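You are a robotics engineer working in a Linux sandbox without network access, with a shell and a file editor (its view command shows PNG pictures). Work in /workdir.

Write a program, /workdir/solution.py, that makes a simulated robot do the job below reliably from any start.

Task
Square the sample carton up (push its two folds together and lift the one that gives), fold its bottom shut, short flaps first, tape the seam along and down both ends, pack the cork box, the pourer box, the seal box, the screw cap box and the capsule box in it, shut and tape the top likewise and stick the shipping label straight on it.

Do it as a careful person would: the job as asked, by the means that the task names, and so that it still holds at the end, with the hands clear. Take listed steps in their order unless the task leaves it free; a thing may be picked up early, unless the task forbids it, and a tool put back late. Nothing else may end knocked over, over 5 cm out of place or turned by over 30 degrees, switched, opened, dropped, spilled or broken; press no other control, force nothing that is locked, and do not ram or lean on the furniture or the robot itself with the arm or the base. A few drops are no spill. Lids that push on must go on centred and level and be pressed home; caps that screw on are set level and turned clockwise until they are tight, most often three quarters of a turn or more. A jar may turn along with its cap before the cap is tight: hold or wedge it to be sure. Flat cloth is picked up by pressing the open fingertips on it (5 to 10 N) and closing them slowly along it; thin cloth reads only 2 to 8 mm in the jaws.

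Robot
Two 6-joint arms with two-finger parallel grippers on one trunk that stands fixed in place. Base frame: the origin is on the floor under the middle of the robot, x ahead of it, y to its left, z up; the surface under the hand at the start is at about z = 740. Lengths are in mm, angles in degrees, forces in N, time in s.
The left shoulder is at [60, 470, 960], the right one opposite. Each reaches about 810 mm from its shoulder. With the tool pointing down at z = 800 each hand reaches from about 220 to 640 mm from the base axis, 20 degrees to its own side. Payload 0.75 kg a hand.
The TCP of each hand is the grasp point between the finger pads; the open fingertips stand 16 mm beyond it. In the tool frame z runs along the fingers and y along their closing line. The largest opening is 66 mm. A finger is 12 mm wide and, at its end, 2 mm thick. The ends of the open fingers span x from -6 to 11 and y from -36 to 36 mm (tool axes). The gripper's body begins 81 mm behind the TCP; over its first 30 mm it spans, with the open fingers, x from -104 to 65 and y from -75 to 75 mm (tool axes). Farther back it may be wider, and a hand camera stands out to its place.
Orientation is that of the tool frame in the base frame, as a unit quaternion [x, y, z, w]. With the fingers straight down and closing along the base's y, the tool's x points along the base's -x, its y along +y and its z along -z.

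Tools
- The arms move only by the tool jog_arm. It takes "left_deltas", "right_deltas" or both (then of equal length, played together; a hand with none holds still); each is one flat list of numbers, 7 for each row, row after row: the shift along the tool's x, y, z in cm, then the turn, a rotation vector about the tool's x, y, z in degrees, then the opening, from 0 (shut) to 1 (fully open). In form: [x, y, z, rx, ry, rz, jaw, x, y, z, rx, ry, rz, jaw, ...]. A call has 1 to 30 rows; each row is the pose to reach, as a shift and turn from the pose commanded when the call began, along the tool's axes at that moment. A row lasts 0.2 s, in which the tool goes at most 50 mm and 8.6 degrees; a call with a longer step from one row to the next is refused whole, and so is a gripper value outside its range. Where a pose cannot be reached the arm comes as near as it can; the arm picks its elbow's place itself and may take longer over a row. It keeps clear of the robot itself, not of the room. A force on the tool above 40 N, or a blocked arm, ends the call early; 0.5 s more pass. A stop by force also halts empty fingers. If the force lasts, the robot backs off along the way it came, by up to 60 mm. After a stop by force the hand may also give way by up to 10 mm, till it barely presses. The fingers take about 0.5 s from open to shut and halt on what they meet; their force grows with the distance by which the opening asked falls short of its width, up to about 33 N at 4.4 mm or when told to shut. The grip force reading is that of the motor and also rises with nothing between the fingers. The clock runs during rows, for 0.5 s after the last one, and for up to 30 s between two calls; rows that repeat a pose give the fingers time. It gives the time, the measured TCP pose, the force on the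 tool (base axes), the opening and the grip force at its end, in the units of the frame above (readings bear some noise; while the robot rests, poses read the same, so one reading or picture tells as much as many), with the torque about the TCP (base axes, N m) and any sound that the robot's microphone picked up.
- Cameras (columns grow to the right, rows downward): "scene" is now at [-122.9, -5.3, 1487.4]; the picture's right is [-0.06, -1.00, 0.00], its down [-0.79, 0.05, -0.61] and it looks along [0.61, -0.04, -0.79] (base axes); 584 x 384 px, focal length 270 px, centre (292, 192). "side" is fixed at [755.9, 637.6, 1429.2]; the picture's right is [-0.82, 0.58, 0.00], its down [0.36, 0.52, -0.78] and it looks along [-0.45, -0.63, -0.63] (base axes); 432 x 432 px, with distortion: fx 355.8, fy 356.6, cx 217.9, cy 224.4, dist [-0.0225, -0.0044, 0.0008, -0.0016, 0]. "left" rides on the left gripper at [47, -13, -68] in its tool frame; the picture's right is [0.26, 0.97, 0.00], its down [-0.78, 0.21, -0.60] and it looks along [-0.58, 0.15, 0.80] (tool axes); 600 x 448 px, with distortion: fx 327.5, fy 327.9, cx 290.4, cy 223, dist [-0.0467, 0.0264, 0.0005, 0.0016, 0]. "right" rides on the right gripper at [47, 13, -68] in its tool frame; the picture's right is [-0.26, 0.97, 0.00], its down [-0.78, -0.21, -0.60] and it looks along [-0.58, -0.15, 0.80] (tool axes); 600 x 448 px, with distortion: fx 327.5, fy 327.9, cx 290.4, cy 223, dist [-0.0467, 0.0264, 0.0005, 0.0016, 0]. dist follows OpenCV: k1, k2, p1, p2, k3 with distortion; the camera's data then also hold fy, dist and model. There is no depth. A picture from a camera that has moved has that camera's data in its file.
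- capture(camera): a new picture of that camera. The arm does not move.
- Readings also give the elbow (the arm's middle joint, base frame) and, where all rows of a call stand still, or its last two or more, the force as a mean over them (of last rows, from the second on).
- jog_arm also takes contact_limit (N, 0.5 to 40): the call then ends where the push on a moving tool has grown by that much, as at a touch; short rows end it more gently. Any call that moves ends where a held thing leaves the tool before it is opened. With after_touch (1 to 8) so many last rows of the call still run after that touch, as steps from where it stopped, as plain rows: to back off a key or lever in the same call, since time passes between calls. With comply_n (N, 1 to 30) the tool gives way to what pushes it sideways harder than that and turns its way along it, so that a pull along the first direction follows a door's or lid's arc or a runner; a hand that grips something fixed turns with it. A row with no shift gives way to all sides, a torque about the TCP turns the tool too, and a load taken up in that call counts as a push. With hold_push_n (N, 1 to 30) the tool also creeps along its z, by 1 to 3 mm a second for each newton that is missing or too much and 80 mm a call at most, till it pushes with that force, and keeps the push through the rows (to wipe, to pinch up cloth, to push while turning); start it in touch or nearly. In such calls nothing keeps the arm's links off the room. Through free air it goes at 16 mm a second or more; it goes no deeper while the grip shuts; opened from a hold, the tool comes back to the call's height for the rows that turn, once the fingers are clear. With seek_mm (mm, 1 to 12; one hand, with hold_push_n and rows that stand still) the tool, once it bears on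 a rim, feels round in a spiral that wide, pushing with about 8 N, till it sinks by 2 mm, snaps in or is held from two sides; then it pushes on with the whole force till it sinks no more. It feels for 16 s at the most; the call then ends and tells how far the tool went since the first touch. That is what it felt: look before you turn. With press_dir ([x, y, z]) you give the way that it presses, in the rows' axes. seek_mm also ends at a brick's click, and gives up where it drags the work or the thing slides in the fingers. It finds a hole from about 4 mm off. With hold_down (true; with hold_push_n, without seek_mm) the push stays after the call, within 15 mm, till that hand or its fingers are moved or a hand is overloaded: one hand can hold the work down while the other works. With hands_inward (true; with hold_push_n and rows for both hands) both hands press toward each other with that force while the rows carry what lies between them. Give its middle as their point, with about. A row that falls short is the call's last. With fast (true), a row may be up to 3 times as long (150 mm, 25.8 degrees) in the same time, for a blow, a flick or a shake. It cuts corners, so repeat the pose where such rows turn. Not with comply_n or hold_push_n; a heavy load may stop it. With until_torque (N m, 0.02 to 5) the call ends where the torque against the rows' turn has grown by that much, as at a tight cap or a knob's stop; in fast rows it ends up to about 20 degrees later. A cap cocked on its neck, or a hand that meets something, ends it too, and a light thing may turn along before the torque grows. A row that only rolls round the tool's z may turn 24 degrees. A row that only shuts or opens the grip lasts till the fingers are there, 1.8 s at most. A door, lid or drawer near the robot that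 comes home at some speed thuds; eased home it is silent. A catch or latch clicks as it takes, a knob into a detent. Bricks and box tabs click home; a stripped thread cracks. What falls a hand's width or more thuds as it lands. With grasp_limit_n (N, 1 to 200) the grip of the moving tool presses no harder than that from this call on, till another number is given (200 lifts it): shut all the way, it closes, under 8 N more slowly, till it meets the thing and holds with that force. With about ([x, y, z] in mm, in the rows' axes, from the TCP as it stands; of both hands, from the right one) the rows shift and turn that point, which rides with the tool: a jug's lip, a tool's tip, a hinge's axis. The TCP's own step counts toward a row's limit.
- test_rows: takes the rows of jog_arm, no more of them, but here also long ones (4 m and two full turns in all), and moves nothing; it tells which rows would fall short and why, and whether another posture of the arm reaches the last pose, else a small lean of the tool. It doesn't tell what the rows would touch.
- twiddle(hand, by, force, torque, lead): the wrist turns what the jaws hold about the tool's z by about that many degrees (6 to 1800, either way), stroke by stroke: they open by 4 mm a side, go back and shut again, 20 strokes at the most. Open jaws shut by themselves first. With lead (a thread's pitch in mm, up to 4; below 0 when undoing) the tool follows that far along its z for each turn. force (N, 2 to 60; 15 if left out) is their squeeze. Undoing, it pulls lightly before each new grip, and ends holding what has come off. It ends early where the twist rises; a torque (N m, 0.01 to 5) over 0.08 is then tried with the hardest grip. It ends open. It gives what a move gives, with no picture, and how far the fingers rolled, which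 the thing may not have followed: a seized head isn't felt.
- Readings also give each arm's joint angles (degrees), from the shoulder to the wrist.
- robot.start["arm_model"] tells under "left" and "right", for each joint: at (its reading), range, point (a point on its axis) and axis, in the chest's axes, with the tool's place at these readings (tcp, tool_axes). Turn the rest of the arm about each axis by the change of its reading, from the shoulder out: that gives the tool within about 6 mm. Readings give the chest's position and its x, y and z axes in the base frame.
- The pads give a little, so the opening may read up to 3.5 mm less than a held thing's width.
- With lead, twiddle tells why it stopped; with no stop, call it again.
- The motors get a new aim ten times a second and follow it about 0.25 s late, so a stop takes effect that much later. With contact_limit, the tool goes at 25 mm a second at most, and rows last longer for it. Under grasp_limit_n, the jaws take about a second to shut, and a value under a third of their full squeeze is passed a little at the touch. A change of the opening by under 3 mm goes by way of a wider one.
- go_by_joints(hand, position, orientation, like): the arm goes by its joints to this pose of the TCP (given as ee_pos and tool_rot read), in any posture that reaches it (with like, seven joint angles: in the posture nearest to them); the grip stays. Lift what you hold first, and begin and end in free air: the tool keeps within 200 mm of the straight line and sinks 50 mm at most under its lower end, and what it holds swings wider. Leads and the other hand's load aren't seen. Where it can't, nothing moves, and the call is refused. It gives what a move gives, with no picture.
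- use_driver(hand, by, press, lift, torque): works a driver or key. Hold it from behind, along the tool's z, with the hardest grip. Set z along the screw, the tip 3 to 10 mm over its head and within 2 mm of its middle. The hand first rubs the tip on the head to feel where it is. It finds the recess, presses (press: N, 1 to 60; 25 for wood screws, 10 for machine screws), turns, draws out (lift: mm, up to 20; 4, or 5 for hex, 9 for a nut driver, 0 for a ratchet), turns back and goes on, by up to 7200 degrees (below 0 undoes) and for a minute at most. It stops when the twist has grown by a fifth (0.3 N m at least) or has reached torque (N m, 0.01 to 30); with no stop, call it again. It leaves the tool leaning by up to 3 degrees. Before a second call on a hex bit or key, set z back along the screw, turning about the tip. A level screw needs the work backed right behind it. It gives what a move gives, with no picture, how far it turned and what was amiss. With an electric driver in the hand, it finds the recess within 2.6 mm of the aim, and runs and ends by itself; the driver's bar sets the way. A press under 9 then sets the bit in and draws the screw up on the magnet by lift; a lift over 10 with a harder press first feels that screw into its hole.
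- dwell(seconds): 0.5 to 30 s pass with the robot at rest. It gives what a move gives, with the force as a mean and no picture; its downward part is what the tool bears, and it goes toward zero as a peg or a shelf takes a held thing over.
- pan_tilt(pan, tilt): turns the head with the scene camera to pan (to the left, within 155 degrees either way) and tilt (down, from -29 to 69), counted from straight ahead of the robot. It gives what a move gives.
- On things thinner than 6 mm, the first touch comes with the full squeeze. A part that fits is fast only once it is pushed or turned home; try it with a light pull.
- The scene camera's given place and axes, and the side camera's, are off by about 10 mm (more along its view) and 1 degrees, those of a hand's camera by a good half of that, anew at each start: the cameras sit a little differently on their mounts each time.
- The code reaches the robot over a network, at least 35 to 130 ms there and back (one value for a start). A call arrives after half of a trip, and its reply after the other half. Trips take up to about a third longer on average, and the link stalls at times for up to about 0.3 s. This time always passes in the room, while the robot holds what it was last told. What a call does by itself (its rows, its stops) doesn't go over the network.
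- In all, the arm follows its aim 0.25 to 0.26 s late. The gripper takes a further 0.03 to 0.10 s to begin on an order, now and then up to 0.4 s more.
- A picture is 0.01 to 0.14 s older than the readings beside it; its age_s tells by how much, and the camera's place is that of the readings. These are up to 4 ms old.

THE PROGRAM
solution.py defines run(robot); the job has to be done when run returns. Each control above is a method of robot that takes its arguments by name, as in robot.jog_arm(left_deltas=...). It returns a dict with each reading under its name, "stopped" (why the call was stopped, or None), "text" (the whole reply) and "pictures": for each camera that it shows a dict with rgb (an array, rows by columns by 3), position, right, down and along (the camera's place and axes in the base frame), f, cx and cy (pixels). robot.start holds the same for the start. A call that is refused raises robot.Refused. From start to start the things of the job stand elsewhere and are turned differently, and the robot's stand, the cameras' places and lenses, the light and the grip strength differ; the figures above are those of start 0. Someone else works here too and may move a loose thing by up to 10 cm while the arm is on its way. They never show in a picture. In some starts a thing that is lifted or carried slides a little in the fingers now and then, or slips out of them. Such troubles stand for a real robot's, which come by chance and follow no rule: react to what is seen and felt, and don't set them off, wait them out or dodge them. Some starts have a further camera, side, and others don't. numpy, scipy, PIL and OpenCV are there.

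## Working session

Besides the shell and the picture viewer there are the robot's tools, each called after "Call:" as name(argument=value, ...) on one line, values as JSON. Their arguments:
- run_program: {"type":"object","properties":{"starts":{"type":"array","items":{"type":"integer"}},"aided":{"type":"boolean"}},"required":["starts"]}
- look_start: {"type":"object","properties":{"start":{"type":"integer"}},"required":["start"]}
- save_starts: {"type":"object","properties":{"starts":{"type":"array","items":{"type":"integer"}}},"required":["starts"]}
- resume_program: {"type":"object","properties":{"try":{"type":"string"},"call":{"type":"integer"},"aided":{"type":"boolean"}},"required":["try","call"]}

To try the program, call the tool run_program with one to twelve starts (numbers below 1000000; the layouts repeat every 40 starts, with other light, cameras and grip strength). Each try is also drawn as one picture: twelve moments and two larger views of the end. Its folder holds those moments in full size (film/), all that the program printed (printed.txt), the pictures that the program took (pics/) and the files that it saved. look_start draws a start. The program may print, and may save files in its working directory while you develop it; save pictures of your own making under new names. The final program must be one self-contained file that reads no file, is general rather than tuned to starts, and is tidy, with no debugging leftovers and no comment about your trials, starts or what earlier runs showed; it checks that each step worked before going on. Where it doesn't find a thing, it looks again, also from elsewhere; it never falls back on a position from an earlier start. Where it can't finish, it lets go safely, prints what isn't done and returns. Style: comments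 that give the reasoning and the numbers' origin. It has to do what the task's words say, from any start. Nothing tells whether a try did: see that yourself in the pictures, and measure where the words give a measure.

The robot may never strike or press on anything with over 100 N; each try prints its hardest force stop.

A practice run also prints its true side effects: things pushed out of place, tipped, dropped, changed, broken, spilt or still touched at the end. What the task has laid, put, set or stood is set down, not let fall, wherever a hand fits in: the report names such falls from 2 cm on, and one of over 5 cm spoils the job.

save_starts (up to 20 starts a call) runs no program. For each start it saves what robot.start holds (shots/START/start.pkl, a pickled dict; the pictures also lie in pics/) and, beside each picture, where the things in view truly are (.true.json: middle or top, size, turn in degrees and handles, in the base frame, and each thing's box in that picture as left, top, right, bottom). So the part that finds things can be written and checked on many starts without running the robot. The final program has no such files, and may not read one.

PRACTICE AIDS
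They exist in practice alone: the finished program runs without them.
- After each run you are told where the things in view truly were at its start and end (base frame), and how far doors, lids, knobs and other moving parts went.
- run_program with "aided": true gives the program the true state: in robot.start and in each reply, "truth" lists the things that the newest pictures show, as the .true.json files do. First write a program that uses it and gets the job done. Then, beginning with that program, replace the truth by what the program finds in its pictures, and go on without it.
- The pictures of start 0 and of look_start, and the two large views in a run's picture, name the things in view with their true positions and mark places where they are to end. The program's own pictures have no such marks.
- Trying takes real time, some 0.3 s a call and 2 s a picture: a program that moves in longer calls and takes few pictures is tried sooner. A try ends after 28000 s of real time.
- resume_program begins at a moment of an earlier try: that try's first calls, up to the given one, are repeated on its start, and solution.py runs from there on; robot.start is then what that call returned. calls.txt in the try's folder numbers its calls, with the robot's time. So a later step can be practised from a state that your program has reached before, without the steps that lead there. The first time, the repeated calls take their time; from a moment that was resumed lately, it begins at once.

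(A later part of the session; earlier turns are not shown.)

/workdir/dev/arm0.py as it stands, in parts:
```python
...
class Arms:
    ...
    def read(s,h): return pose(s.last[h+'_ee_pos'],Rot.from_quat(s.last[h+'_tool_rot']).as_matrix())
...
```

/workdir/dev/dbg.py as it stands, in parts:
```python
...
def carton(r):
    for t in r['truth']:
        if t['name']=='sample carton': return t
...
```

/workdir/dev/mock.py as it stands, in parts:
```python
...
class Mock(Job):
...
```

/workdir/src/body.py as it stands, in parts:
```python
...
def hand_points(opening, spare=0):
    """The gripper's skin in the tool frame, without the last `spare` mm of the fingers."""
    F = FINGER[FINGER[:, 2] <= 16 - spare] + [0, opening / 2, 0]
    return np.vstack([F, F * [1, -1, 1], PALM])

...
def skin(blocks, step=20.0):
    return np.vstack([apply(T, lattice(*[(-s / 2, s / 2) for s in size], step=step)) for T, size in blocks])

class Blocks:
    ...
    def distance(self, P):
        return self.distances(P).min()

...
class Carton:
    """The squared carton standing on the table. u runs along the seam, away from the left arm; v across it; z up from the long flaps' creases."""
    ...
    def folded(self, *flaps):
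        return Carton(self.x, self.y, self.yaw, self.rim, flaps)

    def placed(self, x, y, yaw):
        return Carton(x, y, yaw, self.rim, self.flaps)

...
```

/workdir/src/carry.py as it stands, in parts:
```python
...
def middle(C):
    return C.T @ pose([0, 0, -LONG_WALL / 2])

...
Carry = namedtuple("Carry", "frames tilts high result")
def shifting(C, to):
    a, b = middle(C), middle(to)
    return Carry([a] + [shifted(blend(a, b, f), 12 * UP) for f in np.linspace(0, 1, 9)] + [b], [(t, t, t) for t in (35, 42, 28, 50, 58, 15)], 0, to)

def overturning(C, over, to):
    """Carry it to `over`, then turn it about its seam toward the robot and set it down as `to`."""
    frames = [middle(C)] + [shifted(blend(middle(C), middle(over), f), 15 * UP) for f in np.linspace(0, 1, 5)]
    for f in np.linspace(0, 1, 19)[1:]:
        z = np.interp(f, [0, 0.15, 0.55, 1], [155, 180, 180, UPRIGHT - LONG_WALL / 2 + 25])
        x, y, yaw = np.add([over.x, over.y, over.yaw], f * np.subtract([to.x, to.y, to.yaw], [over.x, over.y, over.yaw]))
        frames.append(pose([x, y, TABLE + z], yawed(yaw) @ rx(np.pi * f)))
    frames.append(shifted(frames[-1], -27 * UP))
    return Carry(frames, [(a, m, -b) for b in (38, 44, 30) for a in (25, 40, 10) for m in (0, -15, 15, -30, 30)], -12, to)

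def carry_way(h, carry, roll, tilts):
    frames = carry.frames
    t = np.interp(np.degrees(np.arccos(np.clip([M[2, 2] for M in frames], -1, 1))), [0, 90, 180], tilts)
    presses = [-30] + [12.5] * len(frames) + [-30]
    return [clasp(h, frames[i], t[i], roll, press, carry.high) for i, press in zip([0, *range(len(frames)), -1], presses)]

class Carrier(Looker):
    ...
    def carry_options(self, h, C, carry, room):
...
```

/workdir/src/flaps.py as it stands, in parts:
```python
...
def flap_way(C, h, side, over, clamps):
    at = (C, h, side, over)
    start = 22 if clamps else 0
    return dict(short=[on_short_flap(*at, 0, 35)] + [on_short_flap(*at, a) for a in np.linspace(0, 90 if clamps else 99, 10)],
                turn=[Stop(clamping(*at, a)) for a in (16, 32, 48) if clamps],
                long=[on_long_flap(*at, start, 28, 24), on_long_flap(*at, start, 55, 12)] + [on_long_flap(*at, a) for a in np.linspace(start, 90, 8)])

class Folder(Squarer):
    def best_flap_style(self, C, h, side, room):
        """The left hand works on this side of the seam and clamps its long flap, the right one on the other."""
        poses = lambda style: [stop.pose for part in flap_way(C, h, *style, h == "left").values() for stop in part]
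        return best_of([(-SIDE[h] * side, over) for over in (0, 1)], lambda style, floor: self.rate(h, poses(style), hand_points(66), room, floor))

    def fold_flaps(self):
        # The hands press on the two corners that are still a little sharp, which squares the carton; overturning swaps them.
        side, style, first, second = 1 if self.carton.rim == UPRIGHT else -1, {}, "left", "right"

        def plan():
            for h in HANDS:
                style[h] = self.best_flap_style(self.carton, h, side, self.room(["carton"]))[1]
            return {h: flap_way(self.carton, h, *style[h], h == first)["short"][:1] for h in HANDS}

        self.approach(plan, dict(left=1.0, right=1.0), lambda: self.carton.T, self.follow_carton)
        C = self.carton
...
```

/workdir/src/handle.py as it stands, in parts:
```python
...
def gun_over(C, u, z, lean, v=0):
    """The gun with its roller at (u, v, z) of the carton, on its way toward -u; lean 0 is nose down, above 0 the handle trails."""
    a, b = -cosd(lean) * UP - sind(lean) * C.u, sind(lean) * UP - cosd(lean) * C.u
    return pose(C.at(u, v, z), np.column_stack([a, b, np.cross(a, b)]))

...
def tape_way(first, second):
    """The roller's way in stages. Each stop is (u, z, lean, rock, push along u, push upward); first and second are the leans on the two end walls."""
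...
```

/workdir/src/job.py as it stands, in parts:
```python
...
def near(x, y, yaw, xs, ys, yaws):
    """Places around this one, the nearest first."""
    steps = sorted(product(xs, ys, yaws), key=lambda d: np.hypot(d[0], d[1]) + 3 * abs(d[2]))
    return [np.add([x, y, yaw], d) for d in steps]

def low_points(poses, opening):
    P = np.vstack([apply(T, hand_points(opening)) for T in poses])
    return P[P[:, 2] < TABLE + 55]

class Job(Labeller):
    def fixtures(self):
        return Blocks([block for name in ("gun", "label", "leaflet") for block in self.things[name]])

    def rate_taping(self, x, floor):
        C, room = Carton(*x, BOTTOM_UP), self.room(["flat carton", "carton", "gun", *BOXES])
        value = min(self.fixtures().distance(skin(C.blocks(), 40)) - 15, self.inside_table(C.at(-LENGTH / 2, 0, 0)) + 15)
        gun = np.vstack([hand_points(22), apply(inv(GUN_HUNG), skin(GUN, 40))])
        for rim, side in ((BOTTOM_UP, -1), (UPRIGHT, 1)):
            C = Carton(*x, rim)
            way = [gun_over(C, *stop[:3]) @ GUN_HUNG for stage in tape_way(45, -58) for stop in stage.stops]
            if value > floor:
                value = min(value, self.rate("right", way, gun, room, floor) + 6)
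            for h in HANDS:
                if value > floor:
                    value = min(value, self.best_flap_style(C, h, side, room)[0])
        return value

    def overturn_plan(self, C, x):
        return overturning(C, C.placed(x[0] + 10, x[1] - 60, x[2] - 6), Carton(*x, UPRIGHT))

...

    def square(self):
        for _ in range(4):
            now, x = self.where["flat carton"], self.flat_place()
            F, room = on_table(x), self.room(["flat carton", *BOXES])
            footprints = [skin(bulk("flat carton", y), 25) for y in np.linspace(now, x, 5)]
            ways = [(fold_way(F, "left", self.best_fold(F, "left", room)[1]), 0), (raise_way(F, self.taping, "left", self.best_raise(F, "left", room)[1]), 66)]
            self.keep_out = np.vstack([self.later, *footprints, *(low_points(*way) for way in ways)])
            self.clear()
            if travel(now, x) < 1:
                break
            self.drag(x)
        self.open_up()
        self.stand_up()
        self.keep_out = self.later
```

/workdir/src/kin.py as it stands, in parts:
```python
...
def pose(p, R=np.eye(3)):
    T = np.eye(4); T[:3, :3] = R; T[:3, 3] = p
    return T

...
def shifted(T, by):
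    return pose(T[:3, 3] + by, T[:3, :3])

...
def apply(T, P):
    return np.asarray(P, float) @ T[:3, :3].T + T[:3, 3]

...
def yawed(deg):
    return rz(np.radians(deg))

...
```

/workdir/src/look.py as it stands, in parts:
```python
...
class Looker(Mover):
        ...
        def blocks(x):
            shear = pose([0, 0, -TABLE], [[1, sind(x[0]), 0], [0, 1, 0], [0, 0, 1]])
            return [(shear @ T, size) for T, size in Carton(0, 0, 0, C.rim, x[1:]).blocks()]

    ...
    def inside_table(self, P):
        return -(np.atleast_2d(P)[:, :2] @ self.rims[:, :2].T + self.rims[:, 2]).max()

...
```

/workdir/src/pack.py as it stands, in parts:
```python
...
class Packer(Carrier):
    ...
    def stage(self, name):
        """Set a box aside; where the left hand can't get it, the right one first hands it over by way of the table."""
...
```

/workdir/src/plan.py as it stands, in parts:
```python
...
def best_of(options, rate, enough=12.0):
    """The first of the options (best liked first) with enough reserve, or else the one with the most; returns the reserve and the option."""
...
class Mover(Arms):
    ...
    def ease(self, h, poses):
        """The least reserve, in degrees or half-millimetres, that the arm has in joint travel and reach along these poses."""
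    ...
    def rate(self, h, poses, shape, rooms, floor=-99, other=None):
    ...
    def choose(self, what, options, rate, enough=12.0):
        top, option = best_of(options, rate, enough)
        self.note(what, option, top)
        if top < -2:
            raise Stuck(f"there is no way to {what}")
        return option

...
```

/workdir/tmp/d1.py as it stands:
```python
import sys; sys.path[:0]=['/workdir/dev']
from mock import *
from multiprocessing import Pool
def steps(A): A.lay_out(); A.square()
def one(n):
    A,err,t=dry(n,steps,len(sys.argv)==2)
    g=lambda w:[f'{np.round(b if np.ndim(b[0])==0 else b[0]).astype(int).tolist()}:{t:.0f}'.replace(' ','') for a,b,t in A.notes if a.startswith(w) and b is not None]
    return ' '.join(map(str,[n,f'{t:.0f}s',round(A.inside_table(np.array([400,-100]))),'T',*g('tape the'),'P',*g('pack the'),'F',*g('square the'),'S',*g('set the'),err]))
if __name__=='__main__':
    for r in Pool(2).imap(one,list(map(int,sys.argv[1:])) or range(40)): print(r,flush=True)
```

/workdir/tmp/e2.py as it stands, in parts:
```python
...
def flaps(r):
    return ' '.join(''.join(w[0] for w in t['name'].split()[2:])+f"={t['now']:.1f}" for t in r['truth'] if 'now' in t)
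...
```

```bash
cd /workdir; cat dev/dbg3.py dev/off.py dev/dbg2.py; cat solution.py; cat tools/last.sh
```

```text
"""logging of views for offline work"""
import sys; sys.path[:0]=['/workdir/src','/workdir/dev']
from dbg2 import *
from look import *
class Logged:
    def call(self,name,**kw):
        r=super().call(name,**kw)
        if name=='capture': self.truth=r.get('truth')
        return r
    def keep(self,view,picture):
        i=len(glob.glob('view_*.pkl'))
        pickle.dump(dict(n=self.calls,cam=view.camera,pic=picture,last={k:v for k,v in self.last.items() if k not in('pictures','truth','text')},truth=self.truth,
             offset=dict(self.offset),sh=dict(SHOULDER),mount=dict(self.mount),askew=self.askew,casts=dict(self.casts),carton=self.carton,where=dict(self.where),things=dict(self.things)),open(f'view_{i:03d}.pkl','wb'))
    def note(self,what,best=None,top=None):
        log(self.calls,f'v{len(glob.glob("view_*.pkl"))-1}',what,best,None if not top else round(top,1))
    def report(self,reply):
        extra=[l for l in reply["text"].split("\n") if not l.startswith(("t:","left_","left joints","right_","right joints","chest","head","stops so","stopped in"))]
        if extra or reply["stopped"]: log(self.calls,'REPLY',reply["stopped"],extra)
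def log(*a):
    with open('log.txt','a') as f: print(*a,file=f)
"""offline replay of logged views"""
import sys; sys.path[:0]=['/workdir/src','/workdir/tools','/workdir/dev']
from look import *
import look, pickle, glob, time
np.set_printoptions(precision=2,suppress=True,linewidth=200)
PAL=np.array([(255,0,255),(0,0,0),(110,110,110),(120,150,200),(255,255,255),(190,150,100),(255,128,0),(255,0,0),(255,255,0),(0,200,0),(0,0,255)],np.uint8)
def logs(run): return [pickle.load(open(f,'rb')) for f in sorted(glob.glob(f'/workdir/runs/{run}/view_*.pkl'))]
class Fake:
    def __init__(s,L): s.L=L; s.start={**L[0]['last'],'pictures':{}}
def looker(L,cls=None):
    cls=cls or Looker
    A=cls.__new__(cls); Mover.__init__(A,Fake(L)); A.casts={}; A.where={}; A.carton=None; A.askew=np.eye(4); A.mount=dict(L[0]['mount']); SHOULDER.update(RATED_SHOULDER); return A
def replay(A,l,own=False):
    if own: A.offset=dict(l['offset']); SHOULDER.update(l['sh']); A.mount=dict(l['mount']); A.askew=l['askew']; A.casts=dict(l["casts"]); A.where=dict(l.get("where",{})); A.things=dict(l.get("things",{})); A.carton=l.get("carton")
    A.last=l['last']; A.call=lambda *a,**k:{'pictures':{l['cam']:l['pic']}}
    for h in HANDS: A.goal[h]=A.joints(h)
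    return A.view(l['cam'])
def truths(L): return {t['name']:t for l in L for t in (l['truth'] or [])}
def draw(v,shapes,s=1,kinds=True,reach=None):
    im=v.rgb.astype(np.uint8)
    im=cv2.resize(np.hstack([im,PAL[v.kind]]) if kinds else im,None,fx=s,fy=s,interpolation=cv2.INTER_NEAREST)
    dot=lambda p,c:cv2.circle(im,tuple(np.round(np.clip((p+0.5)*s-0.5,-1e4,1e4)).astype(int).tolist()),1,c,-1)
    for parts in shapes:
        W,n,o=v.outline(parts)
        for p in v.project(W@np.vstack([p.corners for p in parts])): dot(p,(0,255,0))
        if reach:
            for p in v.edges(parts,reach)[2]: dot(p,(255,0,0))
    return np.ascontiguousarray(im[...,::-1])
def sheet(ims,cols,out='/workdir/tmp/a.png'):
    h=max(i.shape[0] for i in ims); w=max(i.shape[1] for i in ims); M=np.zeros((-(-len(ims)//cols)*h,cols*w,3),np.uint8)
    for k,i in enumerate(ims): M[k//cols*h:k//cols*h+i.shape[0],k%cols*w:k%cols*w+i.shape[1]]=i
    cv2.imwrite(out,M)
"""development helpers for the src/ modules: logging, checkpoints, truth"""
import sys; sys.path.insert(0,'/workdir/src')
import pickle, glob, os, time
from plan import *
np.set_printoptions(precision=2,suppress=True,linewidth=220,legacy='1.25')
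CAL={8:{'right':([2.34,.14,-.35,-6.02,-.03,-.72],[1.65,3.24,.13,-.08,-.03,-.7]),'left':([.84,-.35,.45,-3.26,-1.66,.11],[.02,6.62,-6.75,-.18,-.38,.11])}}
TRUE={8:{'left':([1.05,-.52,.41,-3.25,-1.78,1.0],[-4.76,1.76,-.44]),'right':([1.88,.46,-.35,-6.0,-.01,-.85],[-2.11,4.27,0])}}
def recal(A,n=8):
    for h in HANDS: A.recalibrate(h,np.radians(TRUE[n][h][0]),np.array(TRUE[n][h][1]))
LOG=[]
def shot(A,cam,tag=''):
    r=A.call('capture',camera=cam); p=r['pictures'][cam]
    LOG.append(dict(n=A.calls,tag=tag,cam=cam,pic=p,q={h:A.joints(h) for h in HANDS},raw={h:A.read_joints(h) for h in HANDS},truth=r.get('truth'),op={h:A.opening(h) for h in HANDS}))
    pickle.dump(LOG,open('log.pkl','wb'))
    return r
def save(A,name):
    robot=A.robot; A.robot=None; run=os.path.basename(os.getcwd())
    pickle.dump({**A.__dict__,'_sh':dict(SHOULDER)},open(f'/workdir/ck/{run}_{name}.pkl','wb')); A.robot=robot
    print('CHECKPOINT',run,name,'call',A.calls,'t',A.last['t'])
def load(cls,robot,name):
    d=pickle.load(open(f'/workdir/ck/{name}.pkl','rb')); d=d if isinstance(d,dict) else d.__dict__
    st=robot.start
    if 'left_ee_pos' not in st: robot.start=d['last']
    A=cls(robot); SHOULDER.update(d.pop('_sh',{})); A.__dict__.update(d); A.robot=robot
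    if 'left_ee_pos' in st: A.last=st
    return A
def push(A,h):
    q=A.joints(h); tau=STIFF*(q-A.goal[h])*1e3; J=jac(h,q); P=J[:3]+np.cross(J[3:].T,16*fk(h,q)[:3,2]).T
    w=np.array([1,1,1,.5,.5,.1])
    return np.linalg.lstsq(P.T*w[:,None],tau*w,rcond=None)[0]
def tube(wall,flaps):
    t=np.radians(wall); side=173*np.array([np.cos(t),0,np.sin(t)]); A,B=np.array([-122.,0,0]),np.array([122.,0,0]); out={}
    for name,a,b in (("front",A,B),("right",B,B+side),("back",B+side,A+side),("left",A+side,A)):
        x=unit(b-a); W=pose((a+b)/2,np.column_stack([x,[0,1,0],np.cross(x,[0,1,0])])); half=50.5 if name in('front','back') else 47.
        out[name+' wall']=W[:3,3]
        for end,s in (("top",1),("bottom",-1)):
            out[f'{name} {end} flap']=(W@pose([0,s*half,0],rx(s*np.radians(flaps.get(f'{name} {end} flap',0))))@pose([0,s*43,0]))[:3,3]
    return out
def parts(truth): return {t['name'][14:] or 'front wall':t for t in truth if t['name'].startswith('sample carton') and 'centre' in t}
def true_frame(truth):
    """frame of the tube's middle: x from left to right wall, y toward the top, z front to back"""
    p=parts(truth); th=([p[k]['now'] for k in ('left wall','right wall') if k in p]+[180-p[k]['now'] for k in ('back wall',) if k in p]+[90])[0]
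    fl={k:t['now'] for k,t in p.items() if k.endswith('flap')}; M=tube(th,fl); mid=(M['left wall']+M['right wall'])/2
    ks=[k for k in p if k in M]; a=np.array([M[k]-mid for k in ks]); b=np.array([p[k]['centre'] for k in ks],float)
    R=Rot.align_vectors(b-b.mean(0),a-a.mean(0))[0].as_matrix()
    return pose(b.mean(0)-R@a.mean(0),R),th,fl
def true_carton(truth):
    F,th,fl=true_frame(truth); up=F[2,1]>0; end='top' if up else 'bottom'
    names=['left','right']+(['back','front'] if up else ['front','back'])
    return Carton(F[0,3],F[1,3],heading(F[:3,0]),UPRIGHT if up else BOTTOM_UP,[fl.get(f'{n} {end} flap',-0.1) for n in names]),F,th
BOX={'cork':(90,50,38),'pourer':(100,48,40),'seal':(70,45,34),'screw cap':(92,50,36),'capsule':(85,42,40)}
def true_things(A,truth):
    for t in truth:
        n=t['name']
        if n.endswith(' box'): A.things[n[:-4]]=[(pose(t['centre'],yawed(t['yaw'])),BOX[n[:-4]])]
        if n=='label feeder': A.things['feeder']=[(pose(t['centre'],yawed(t['yaw'])),[125,160,80])]
        if n=='leaflet': A.things['leaflet']=[(pose(t['centre'],yawed(t['yaw'])),t['size'])]
def state(A,tag,cam='scene'):
    r=shot(A,cam,tag); C,F,th=true_carton(r['truth'])
    print(A.calls,tag,*[f"{h[0]}F{push(A,h).round().astype(int).tolist()}".replace(' ','') for h in HANDS],f"c{F[:3,3].round().astype(int).tolist()} yaw {C.yaw:.1f} tilt {np.degrees(np.arccos(abs(F[2,1]))):.1f} th {th:.1f}",np.round(C.flaps).astype(int).tolist())
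    return C,r
def gun_state(A,r,grip):
    for t in r['truth']:
        if 'gun' in t['name']:
            G=A.tcp('right')@inv(grip); c=apply(inv(G),t['centre'])-[-142,-52,0]
            return f"gun off {c.round()} op {A.opening('right')} F {push(A,'right').round()} e {gap(A.tcp('right'),A.want('right'))[1]:.1f}d"
    return f"no gun op {A.opening('right')} F {push(A,'right').round()}"
def force_at(A,h):
    q=A.joints(h); tau=STIFF*(q-A.goal[h])*1e3; J=jac(h,q); R=fk(h,q)[:3,:3]; P=J[:3]+np.cross(J[3:].T,R@A.point[h]).T
    K=P@np.diag(1e-3/STIFF)@P.T
    return A.push[h]-np.linalg.solve(K,-P@(q-A.goal[h]))
MOUNT={'left':pose([47,-13,-68],Rot.from_matrix(np.array([[.26,.97,0],[-.78,.21,-.6],[-.58,.15,.8]]).T).as_matrix()),'right':pose([47,13,-68],Rot.from_matrix(np.array([[-.26,.97,0],[-.78,-.21,-.6],[-.58,-.15,.8]]).T).as_matrix())}
def peek(A,h,target,az,els=(20,35,50),ds=(200,160,260),daz=(0,20,-20,40,-40)):
    def T(o):
        a,e,d,roll=o; R=aimed(az+a,e,roll)@rz(np.pi/2); return pose(np.asarray(target)-d*R[:,2],R)@inv(MOUNT[h])
    room=A.room(); sh=A.shape(h)
    o=A.choose('peek',[(a,e,d,r) for a in daz for e in els for d in ds for r in (0,180,90,-90)],lambda o,f:A.rate(h,[T(o)],sh,room,f,A.goal[OTHER[h]]),20)
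    A.go(h,T(o)); return shot(A,h)
def true_boxes(A,truth):
    for t in truth:
        if t['name'].endswith(' box'): A.put(t['name'][:-4],pose(t['centre'],yawed(t['yaw'])))
def box_line(A,truth,names=None):
    C=A.carton; out=[]
    for t in truth:
        n=t['name'][:-4]
        if t['name'].endswith(' box') and (names is None or n in names): out.append(f"{n} {(apply(inv(C.T),t['centre'])+[0,0,C.rim]).round().astype(int).tolist()} y{wrap(t['yaw']-C.yaw,180):.0f} t{t['tilt']}")
    return '; '.join(out)
def standing_carton(truth):
    t=[t for t in truth if t['name']=='sample carton'][0]; up=t['centre'][2]<835; p=parts(truth)
    c=np.array(t['centre'])+yawed(t['yaw'])[:,1]*(-86.5 if up else 86.5); end='top' if up else 'bottom'
    names=['left','right']+(['back','front'] if up else ['front','back'])
    return Carton(c[0],c[1],t['yaw'],UPRIGHT if up else BOTTOM_UP,[p.get(f'{n} {end} flap',{}).get('now',-0.4) for n in names]),t
def stand(A,tag,cam='scene'):
    r=shot(A,cam,tag); C,t=standing_carton(r['truth'])
    print(A.calls,tag,*[f"{h[0]}F{force_at(A,h).round().astype(int).tolist()}".replace(' ','') for h in HANDS],f"c({C.x:.0f},{C.y:.0f}) yaw {C.yaw:.0f} tilt {t['tilt']}",np.round(C.flaps).astype(int).tolist())
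    return C,r
def true_gun(A,truth):
    from handle import lying,GUN
    t=[t for t in truth if 'gun' in t['name']][0]; G=lying(*t['centre'][:2],t['yaw'])@pose([142,52,0]); A.things['gun']=[(G@T,s) for T,s in GUN]; return G
def roller(A,tag):
    C,r=stand(A,tag); P=apply(inv(C.T),(A.tcp('right')@inv(A.gun))[:3,3]); W=apply(inv(C.T),(A.want('right')@inv(A.gun))[:3,3])
    print('      roller',P.round(),'want',W.round(),(force_at(A,'right')@C.T[:3,:3]).round(1),gun_state(A,r,A.gun)[:26],A.opening('right'))
import sys; sys.path[:0]=['/workdir/dev']
from dbg3 import *
class L(Logged,Looker): pass
def run(robot):
    A=L(robot)
    A.survey()
    save(A,'survey')
#!/bin/bash
# last.sh cols scale cam:n ... -> tmp/a.png from the newest run (or $RUN)
R=${RUN:-$(ls -d /workdir/runs/* | tail -1)}; c=$1; s=$2; shift 2; F=""
for a in "$@"; do F="$F $(ls $R/pics/*_${a%%:*}.png | sort -V | tail -${a##*:})"; done
python3 /workdir/tools/mont.py /workdir/tmp/a.png $c $s $F
```

```bash
cd /workdir && export OMP_NUM_THREADS=1 OPENBLAS_NUM_THREADS=1 && cat > tmp/d2.py <<'E'
import sys; sys.path[:0]=['/workdir/dev']
from mock import *
A=Mock(8)
room=A.room(["flat carton", "carton", "gun", *BOXES])
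gun = np.vstack([hand_points(22), apply(inv(GUN_HUNG), skin(GUN, 40))])
for x in ([370,-190,-47],[385,-160,-42],[370,-160,-45]):
  print(x)
  for rim,side in ((BOTTOM_UP,-1),(UPRIGHT,1)):
    C=Carton(*x,rim)
    out=[]
    for st in tape_way(45,-58):
        out.append((st.name,[round(A.rate('right',[gun_over(C,*s[:3])@GUN_HUNG],gun,room)) for s in st.stops]))
    print(rim,out)
    way=[gun_over(C, *stop[:3]) @ GUN_HUNG for stage in tape_way(45, -58) for stop in stage.stops]
    print(' ease',A.ease('right',way),[A.best_flap_style(C,h,side,room) for h in HANDS])
E
python tmp/d2.py
```

```text
[370, -190, -47]
187.0 [('near', [22]), ('wall', [30, 31, 28]), ('wall', [22]), ('over', [19, 24, 37, 55]), ('top', [60, 59, 58]), ('top', [57]), ('top', [55]), ('top', [59]), ('top', [53]), ('round', [52, 40, 26, 22]), ('wall', [28, 28, 30]), ('wall', [32]), ('cut', [32, 45, 41, 27])]
 ease 19.132771449125585 [(-59.637636489060974, (-1, 1)), (-72.67992812150302, (1, 0))]
102.6 [('near', [22]), ('wall', [22, 22, 29]), ('wall', [32]), ('over', [32, 42, 55, 52]), ('top', [47, 44, 43]), ('top', [41]), ('top', [39]), ('top', [44]), ('top', [57]), ('round', [57, 50, 38, 30]), ('wall', [32, 32, 30]), ('wall', [28]), ('cut', [27, 30, 32, 27])]
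 ease 25.406175681630252 [(9.572115342389065, (1, 1)), (24.790765361315636, (-1, 0))]
[385, -160, -42]
187.0 [('near', [-3]), ('wall', [4, 5, 2]), ('wall', [-3]), ('over', [-6, 0, 15, 37]), ('top', [46, 52, 57]), ('top', [58]), ('top', [56]), ('top', [58]), ('top', [55]), ('round', [55, 41, 27, 24]), ('wall', [29, 30, 34]), ('wall', [35]), ('cut', [35, 49, 41, 27])]
 ease -5.9097930382689965 [(-58.1732066413809, (-1, 1)), (-76.60465441913476, (1, 0))]
102.6 [('near', [6]), ('wall', [14, 15, 13]), ('wall', [11]), ('over', [9, 20, 42, 55]), ('top', [50, 46, 45]), ('top', [42]), ('top', [40]), ('top', [42]), ('top', [53]), ('round', [54, 54, 41, 31]), ('wall', [32, 32, 31]), ('wall', [28]), ('cut', [28, 30, 32, 28])]
 ease 5.9428044631432995 [(12.967644421090926, (1, 0)), (19.83077466079103, (-1, 0))]
[370, -160, -45]
187.0 [('near', [18]), ('wall', [26, 26, 23]), ('wall', [18]), ('over', [15, 19, 32, 50]), ('top', [59, 59, 58]), ('top', [57]), ('top', [55]), ('top', [60]), ('top', [52]), ('round', [52, 33, 15, 11]), ('wall', [16, 17, 21]), ('wall', [25]), ('cut', [25, 45, 30, 16])]
 ease 10.8225465769198 [(-57.14612674984776, (-1, 1)), (-74.01069790866521, (1, 0))]
102.6 [('near', [22]), ('wall', [22, 22, 28]), ('wall', [30]), ('over', [30, 40, 53, 52]), ('top', [47, 44, 42]), ('top', [41]), ('top', [39]), ('top', [45]), ('top', [57]), ('round', [57, 50, 35, 24]), ('wall', [28, 28, 27]), ('wall', [24]), ('cut', [24, 30, 29, 21])]
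 ease 23.975874244132626 [(10.787689782492057, (1, 1)), (24.788956975944952, (-1, 0))]
```

```bash
cd /workdir && export OMP_NUM_THREADS=1 OPENBLAS_NUM_THREADS=1 && cat > tmp/d3.py <<'E'
import sys; sys.path[:0]=['/workdir/dev']
from mock import *
import flaps
A=Mock(8)
room=A.room(["flat carton", "carton", "gun", *BOXES])
for x in ([370,-190,-47],[370,-160,-45],[370,-140,-60],[360,-100,-75],[370,-100,-85]):
  print(x)
  C=Carton(*x,BOTTOM_UP)
  for h in HANDS:
    for side in (-1,1):
      for over in (0,1):
        for clamps in (0,1):
          w=flap_way(C,h,side,over,clamps)
          r={k:[round(A.ease(h,[s.pose])) for s in v] for k,v in w.items()}
          print('  ',h,'own side',side,'over',over,'clamps',clamps,{k:min(v) for k,v in r.items() if v}, 'all',round(A.ease(h,[s.pose for v in w.values() for s in v])), 'q4',np.degrees([ik(h,s.pose)[4] if ik(h,s.pose) is not None else 0 for s in (w['short'][-1],w['long'][0],w['long'][-1])]).round())
E
python tmp/d3.py | head -60
```

```text
[370, -190, -47]
   left own side -1 over 0 clamps 0 {'short': 14, 'long': 15} all 14 q4 [38. 41. 28.]
   left own side -1 over 0 clamps 1 {'short': 14, 'turn': 2, 'long': 19} all -60 q4 [39. 40. 28.]
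   left own side -1 over 1 clamps 0 {'short': 16, 'long': 17} all 16 q4 [38. 40. 27.]
   left own side -1 over 1 clamps 1 {'short': 16, 'turn': 2, 'long': 21} all -60 q4 [38. 39. 27.]
   left own side 1 over 0 clamps 0 {'short': 14, 'long': 18} all 14 q4 [18. 22. 28.]
   left own side 1 over 0 clamps 1 {'short': 14, 'turn': 26, 'long': 20} all 14 q4 [18. 24. 28.]
   left own side 1 over 1 clamps 0 {'short': 13, 'long': 18} all 13 q4 [17. 22. 28.]
   left own side 1 over 1 clamps 1 {'short': 14, 'turn': 26, 'long': 20} all 14 q4 [18. 24. 28.]
   right own side -1 over 0 clamps 0 {'short': 14, 'long': 23} all 14 q4 [95. 99. 99.]
   right own side -1 over 0 clamps 1 {'short': 14, 'turn': 5, 'long': 23} all 5 q4 [ 95. 100.  99.]
   right own side -1 over 1 clamps 0 {'short': 15, 'long': 23} all 15 q4 [94. 99. 99.]
   right own side -1 over 1 clamps 1 {'short': 15, 'turn': 5, 'long': 23} all 5 q4 [ 95. 100.  99.]
   right own side 1 over 0 clamps 0 {'short': -73, 'long': 5} all -73 q4 [104. 107.  99.]
   right own side 1 over 0 clamps 1 {'short': -73, 'turn': 1, 'long': 11} all -73 q4 [105. 107.  99.]
   right own side 1 over 1 clamps 0 {'short': -73, 'long': 5} all -73 q4 [105. 107.  98.]
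   right own side 1 over 1 clamps 1 {'short': -73, 'turn': 26, 'long': 11} all -73 q4 [105. 107.  98.]
[370, -160, -45]
   left own side -1 over 0 clamps 0 {'short': 29, 'long': 23} all 23 q4 [37. 39. 27.]
   left own side -1 over 0 clamps 1 {'short': 29, 'turn': 4, 'long': 23} all -57 q4 [38. 39. 27.]
   left own side -1 over 1 clamps 0 {'short': 30, 'long': 23} all 23 q4 [37. 39. 27.]
   left own side -1 over 1 clamps 1 {'short': 31, 'turn': 4, 'long': 23} all -57 q4 [37. 38. 27.]
   left own side 1 over 0 clamps 0 {'short': 13, 'long': 17} all 13 q4 [17. 21. 28.]
   left own side 1 over 0 clamps 1 {'short': 13, 'turn': 26, 'long': 19} all 13 q4 [17. 23. 28.]
   left own side 1 over 1 clamps 0 {'short': 12, 'long': 17} all 12 q4 [16. 21. 27.]
   left own side 1 over 1 clamps 1 {'short': 13, 'turn': 26, 'long': 19} all 13 q4 [17. 23. 27.]
   right own side -1 over 0 clamps 0 {'short': 15, 'long': 23} all 15 q4 [94. 99. 99.]
   right own side -1 over 0 clamps 1 {'short': 15, 'turn': 4, 'long': 23} all 4 q4 [ 95. 100.  99.]
   right own side -1 over 1 clamps 0 {'short': 15, 'long': 23} all 15 q4 [94. 99. 99.]
   right own side -1 over 1 clamps 1 {'short': 15, 'turn': 4, 'long': 23} all 4 q4 [ 95. 100.  99.]
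   right own side 1 over 0 clamps 0 {'short': -74, 'long': -5} all -74 q4 [107. 109.  99.]
   right own side 1 over 0 clamps 1 {'short': -74, 'turn': 3, 'long': 1} all -74 q4 [107. 108.  99.]
   right own side 1 over 1 clamps 0 {'short': -74, 'long': -6} all -74 q4 [107. 109.  99.]
   right own side 1 over 1 clamps 1 {'short': -74, 'turn': 16, 'long': 1} all -74 q4 [107. 108.  99.]
[370, -140, -60]
   left own side -1 over 0 clamps 0 {'short': 12, 'long': 5} all 5 q4 [16. 19.  9.]
   left own side -1 over 0 clamps 1 {'short': 12, 'turn': 2, 'long': 5} all -57 q4 [16. 19.  9.]
   left own side -1 over 1 clamps 0 {'short': 11, 'long': 4} all 4 q4 [15. 18.  8.]
   left own side -1 over 1 clamps 1 {'short': 12, 'turn': 1, 'long': 4} all -54 q4 [16. 18.  8.]
   left own side 1 over 0 clamps 0 {'short': 5, 'long': 5} all 5 q4 [ 9. 13.  9.]
   left own side 1 over 0 clamps 1 {'short': 6, 'turn': 6, 'long': 5} all -56 q4 [10. 14.  9.]
   left own side 1 over 1 clamps 0 {'short': 4, 'long': -2} all -56 q4 [ 8. 12.  8.]
   left own side 1 over 1 clamps 1 {'short': 5, 'turn': 5, 'long': -4} all -54 q4 [ 9. 13.  8.]
   right own side -1 over 0 clamps 0 {'short': 29, 'long': 38} all 29 q4 [80. 85. 84.]
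   right own side -1 over 0 clamps 1 {'short': 29, 'turn': 18, 'long': 38} all 18 q4 [81. 86. 84.]
   right own side -1 over 1 clamps 0 {'short': 30, 'long': 38} all 30 q4 [80. 85. 84.]
   right own side -1 over 1 clamps 1 {'short': 30, 'turn': 18, 'long': 38} all 18 q4 [81. 86. 84.]
   right own side 1 over 0 clamps 0 {'short': 1, 'long': 26} all 1 q4 [89. 92. 84.]
   right own side 1 over 0 clamps 1 {'short': 1, 'turn': 0, 'long': 32} all 0 q4 [90. 92. 84.]
   right own side 1 over 1 clamps 0 {'short': 1, 'long': 26} all 1 q4 [89. 92. 84.]
   right own side 1 over 1 clamps 1 {'short': 1, 'turn': 35, 'long': 32} all 1 q4 [90. 92. 84.]
[360, -100, -75]
   left own side -1 over 0 clamps 0 {'short': 3, 'long': 7} all 3 q4 [ 7. 11. 18.]
   left own side -1 over 0 clamps 1 {'short': 3, 'turn': 17, 'long': 9} all 3 q4 [ 7. 13. 18.]
   left own side -1 over 1 clamps 0 {'short': 3, 'long': 6} all 3 q4 [ 7. 10. 17.]
   left own side -1 over 1 clamps 1 {'short': 3, 'turn': 17, 'long': 9} all 3 q4 [ 7. 13. 17.]
   left own side 1 over 0 clamps 0 {'short': 23, 'long': 13} all 13 q4 [27. 29. 17.]
   left own side 1 over 0 clamps 1 {'short': 23, 'turn': 1, 'long': 13} all -52 q4 [27. 28. 17.]
   left own side 1 over 1 clamps 0 {'short': 23, 'long': 13} all 13 q4 [27. 28. 17.]
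   left own side 1 over 1 clamps 1 {'short': 23, 'turn': 1, 'long': 13} all -52 q4 [27. 28. 17.]
```

```bash
cd /workdir && export OMP_NUM_THREADS=1 OPENBLAS_NUM_THREADS=1 && python - <<'E'
import re
p='src/job.py'; s=open(p).read()
s=s.replace("for rim, side in ((BOTTOM_UP, -1), (UPRIGHT, 1)):","for rim in (BOTTOM_UP, UPRIGHT):").replace("self.best_flap_style(C, h, side, room)","self.best_flap_style(C, h, 1, room)")
open(p,'w').write(s)
p='src/flaps.py'; s=open(p).read()
s=s.replace("1 if self.carton.rim == UPRIGHT else -1, {}","1, {}")
open(p,'w').write(s)
E
time python tmp/d1.py 8
```

```text
   tape the carton [ 355 -190  -47] 10.9
   pack the carton [360 -15 -75] -50.0
8 13s 157 T [355,-190,-47]:11 P [360,-15,-75]:-50 F S STUCK there is no way to pack the carton
real	0m14.585s
user	0m12.042s
sys	0m0.170s
```

```bash
cd /workdir && export OMP_NUM_THREADS=1 OPENBLAS_NUM_THREADS=1 && cat runs/045_start8/solution.py | head -40; cat > tmp/d4.py <<'E'
import sys; sys.path[:0]=['/workdir/dev']
from mock import *
A=Mock(8)
room=A.room(["flat carton", "carton", *BOXES])
def rate(C,carry):
    out=[]
    for h in HANDS:
        v,o=best_of(*A.carry_options(h,C,carry,room))
        out.append((round(v),o))
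    return out
C=Carton(355,-190,-47,BOTTOM_UP,[90]*4)
for x in ([345,-45,-75],[345,-45,-82],[360,-15,-75]):
  for over in ([x[0]+10,x[1]-60,x[2]-6],[360,-100,-83]):
    carry=overturning(C,C.placed(*over),Carton(*x,UPRIGHT))
    print(x,over,rate(C,carry))
    C2=C.placed(*over)
    print('     from over',rate(C2,overturning(C2,C2,Carton(*x,UPRIGHT))),' shift',rate(C,shifting(C,C2)))
E
python tmp/d4.py
```

```text
import sys; sys.path[:0]=['/workdir/dev']
from dbg2 import *
from handle import *
def run(robot):
    A=load(Carrier,robot,'044_start8_shifted'); A.calls=369
    Carrier.watch=lambda A,tag: state(A,tag)
    A.overturn(360,-110,-82); C,r=state(A,'flipped'); A.place(C); shot(A,'side')
    del Carrier.watch
    save(A,'end')
[345, -45, -75] [355, -105, -81] [(-50, (0, (40, 0, -38))), (18, (180, (25, 0, -38)))]
     from over [(15, (180, (25, 0, -38))), (31, (180, (25, 0, -38)))]  shift [(15, (0, (50, 50, 50))), (24, (0, (35, 35, 35)))]
[345, -45, -75] [360, -100, -83] [(-51, (180, (40, 0, -38))), (18, (180, (25, 0, -38)))]
     from over [(15, (180, (25, 0, -38))), (31, (180, (25, 0, -38)))]  shift [(15, (0, (50, 50, 50))), (24, (0, (35, 35, 35)))]
[345, -45, -82] [355, -105, -88] [(-51, (180, (40, 0, -38))), (18, (180, (25, 0, -38)))]
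     from over [(24, (180, (25, 0, -38))), (33, (180, (25, 0, -38)))]  shift [(15, (0, (50, 50, 50))), (24, (0, (35, 35, 35)))]
[345, -45, -82] [360, -100, -83] [(-51, (180, (40, 0, -38))), (18, (180, (25, 0, -38)))]
     from over [(24, (180, (25, 0, -38))), (33, (180, (25, 0, -38)))]  shift [(15, (0, (50, 50, 50))), (24, (0, (35, 35, 35)))]
[360, -15, -75] [370, -75, -81] [(-50, (0, (40, 0, -38))), (18, (180, (25, 0, -38)))]
     from over [(16, (180, (25, 0, -38))), (28, (180, (25, 0, -38)))]  shift [(14, (0, (50, 50, 50))), (24, (0, (35, 35, 35)))]
[360, -15, -75] [360, -100, -83] [(-51, (180, (40, 0, -38))), (18, (180, (25, 0, -38)))]
     from over [(16, (180, (25, 0, -38))), (29, (180, (25, 0, -38)))]  shift [(15, (0, (50, 50, 50))), (24, (0, (35, 35, 35)))]
```

```bash
cd /workdir && export OMP_NUM_THREADS=1 OPENBLAS_NUM_THREADS=1 && python - <<'E'
p='src/carry.py'; s=open(p).read()
a=s.index('def overturning'); b=s.index('def carry_way')
s=s[:a]+'''def overturning(C, to):
    """Turn it about its seam toward the robot and set it down as `to`."""
    frames = [middle(C)]
    for f in np.linspace(0, 1, 19):
        z = np.interp(f, [0, 0.15, 0.55, 1], [155, 180, 180, UPRIGHT - LONG_WALL / 2 + 25])
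        x, y, yaw = np.add([C.x, C.y, C.yaw], f * np.subtract([to.x, to.y, to.yaw], [C.x, C.y, C.yaw]))
        frames.append(pose([x, y, TABLE + z], yawed(yaw) @ rx(np.pi * f)))
    frames.append(shifted(frames[-1], -27 * UP))
    return Carry(frames, [(a, m, -b) for b in (38, 44, 30) for a in (25, 40, 10) for m in (0, -15, 15, -30, 30)], -12, to)

'''+s[b:]
open(p,'w').write(s)
p='src/job.py'; s=open(p).read()
a=s.index('    def overturn_plan'); b=s.index('    def square(')
s=s[:a]+'''    def carries(self, x):
        """From the taping place to where it is turned over, from there to the packing place x, and back."""
        taped, packing = self.taping.folded(90, 90, 90, 90), Carton(*x, UPRIGHT)
        turning = taped.placed(x[0] + 10, x[1] - 60, x[2] - 6)
        return [(taped, shifting(taped, turning)), (turning, overturning(turning, packing)),
                (packing, shifting(packing, packing.placed(taped.x, taped.y, taped.yaw)))]

    def rate_packing(self, x, floor):
        room, value = self.room(["flat carton", "carton", *BOXES]), self.inside_table(Carton(*x, UPRIGHT).at(0, -40, 0))
        for C, carry in self.carries(x):
            value = min(value, self.fixtures().distance(swept(C, carry, 40)) - 10)
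        for (C, carry), h in product(self.carries(x), HANDS):
            if value > floor:
                value = min(value, best_of(*self.carry_options(h, C, carry, room))[0])
        return value

    def lay_out(self):
        """Choose where the carton is taped and packed, and gather the points near the table that it and the left hand will pass."""
        self.taping = Carton(*self.choose("tape the carton", near(370, -190, -47, range(-15, 76, 15), range(-20, 81, 20), range(-10, 11, 5)), self.rate_taping, 10), BOTTOM_UP)
        x = self.choose("pack the carton", near(345, -45, -75, range(-30, 46, 15), range(-30, 31, 15), (-8, 0, 8)), self.rate_packing, 9)
        self.packing, self.turning = Carton(*x, UPRIGHT), self.carries(x)[1][0]
        room, points = self.room(["flat carton", *BOXES]), []
        for C, carry in self.carries(x):
            P, style = swept(C, carry, 25, 15), best_of(*self.carry_options("left", C, carry, room))[1]
            points += [P[P[:, 2] < TABLE + 50], low_points(carry_way("left", carry, *style), 66)]
        self.later = np.vstack(points)

'''+s[b:]
s=s.replace('''class Job(''','''def swept(C, carry, step, margin=0):
    shell = apply(inv(middle(C)), skin([(T, np.add(size, 2 * margin)) for T, size in C.blocks()], step))
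    return np.vstack([apply(M, shell) for M in carry.frames])

class Job(''')
open(p,'w').write(s)
E
time python tmp/d1.py 8
```

```text
   tape the carton [ 355 -190  -47] 10.9
   pack the carton [345 -45 -75] 8.7
   square the carton [ 360. -200.  -90.] 12.4
   pick pourer Grip(end=0, tilt=42, lean=0, slack=17) 7.1
   set the pourer box aside ((400, 340, 0), Grip(end=0, tilt=42, lean=0, slack=8)) 9.8
   pick cork Grip(end=0, tilt=0, lean=0, slack=17) 14.0
   set the cork box aside ((520, 340, 60), Grip(end=0, tilt=0, lean=0, slack=8)) 11.6
   drag the carton (-35, 0, 65, 0) 13.1
   drag the carton (0, 0, 80, 0) 13.3
   heights ({'left': -4.529709940470639e-14, 'right': 0.0}, {'left': array([-123.,  -10.,    4.]), 'right': array([292.9, -10. ,  12. ])}) None
   shrunk ({'left': array([-120.,  -10.,    4.]), 'right': array([289.9, -10. ,  12. ])}, {'left': array([-120.,  -10.,    4.]), 'right': array([279.7, -10. ,  64.2])}) 5.7
8 27s 157 T [355,-190,-47]:11 P [345,-45,-75]:9 F [360,-200,-90]:12 S [400,340,0]:10 [520,340,60]:12 
real	0m27.427s
user	0m26.033s
sys	0m0.275s
```

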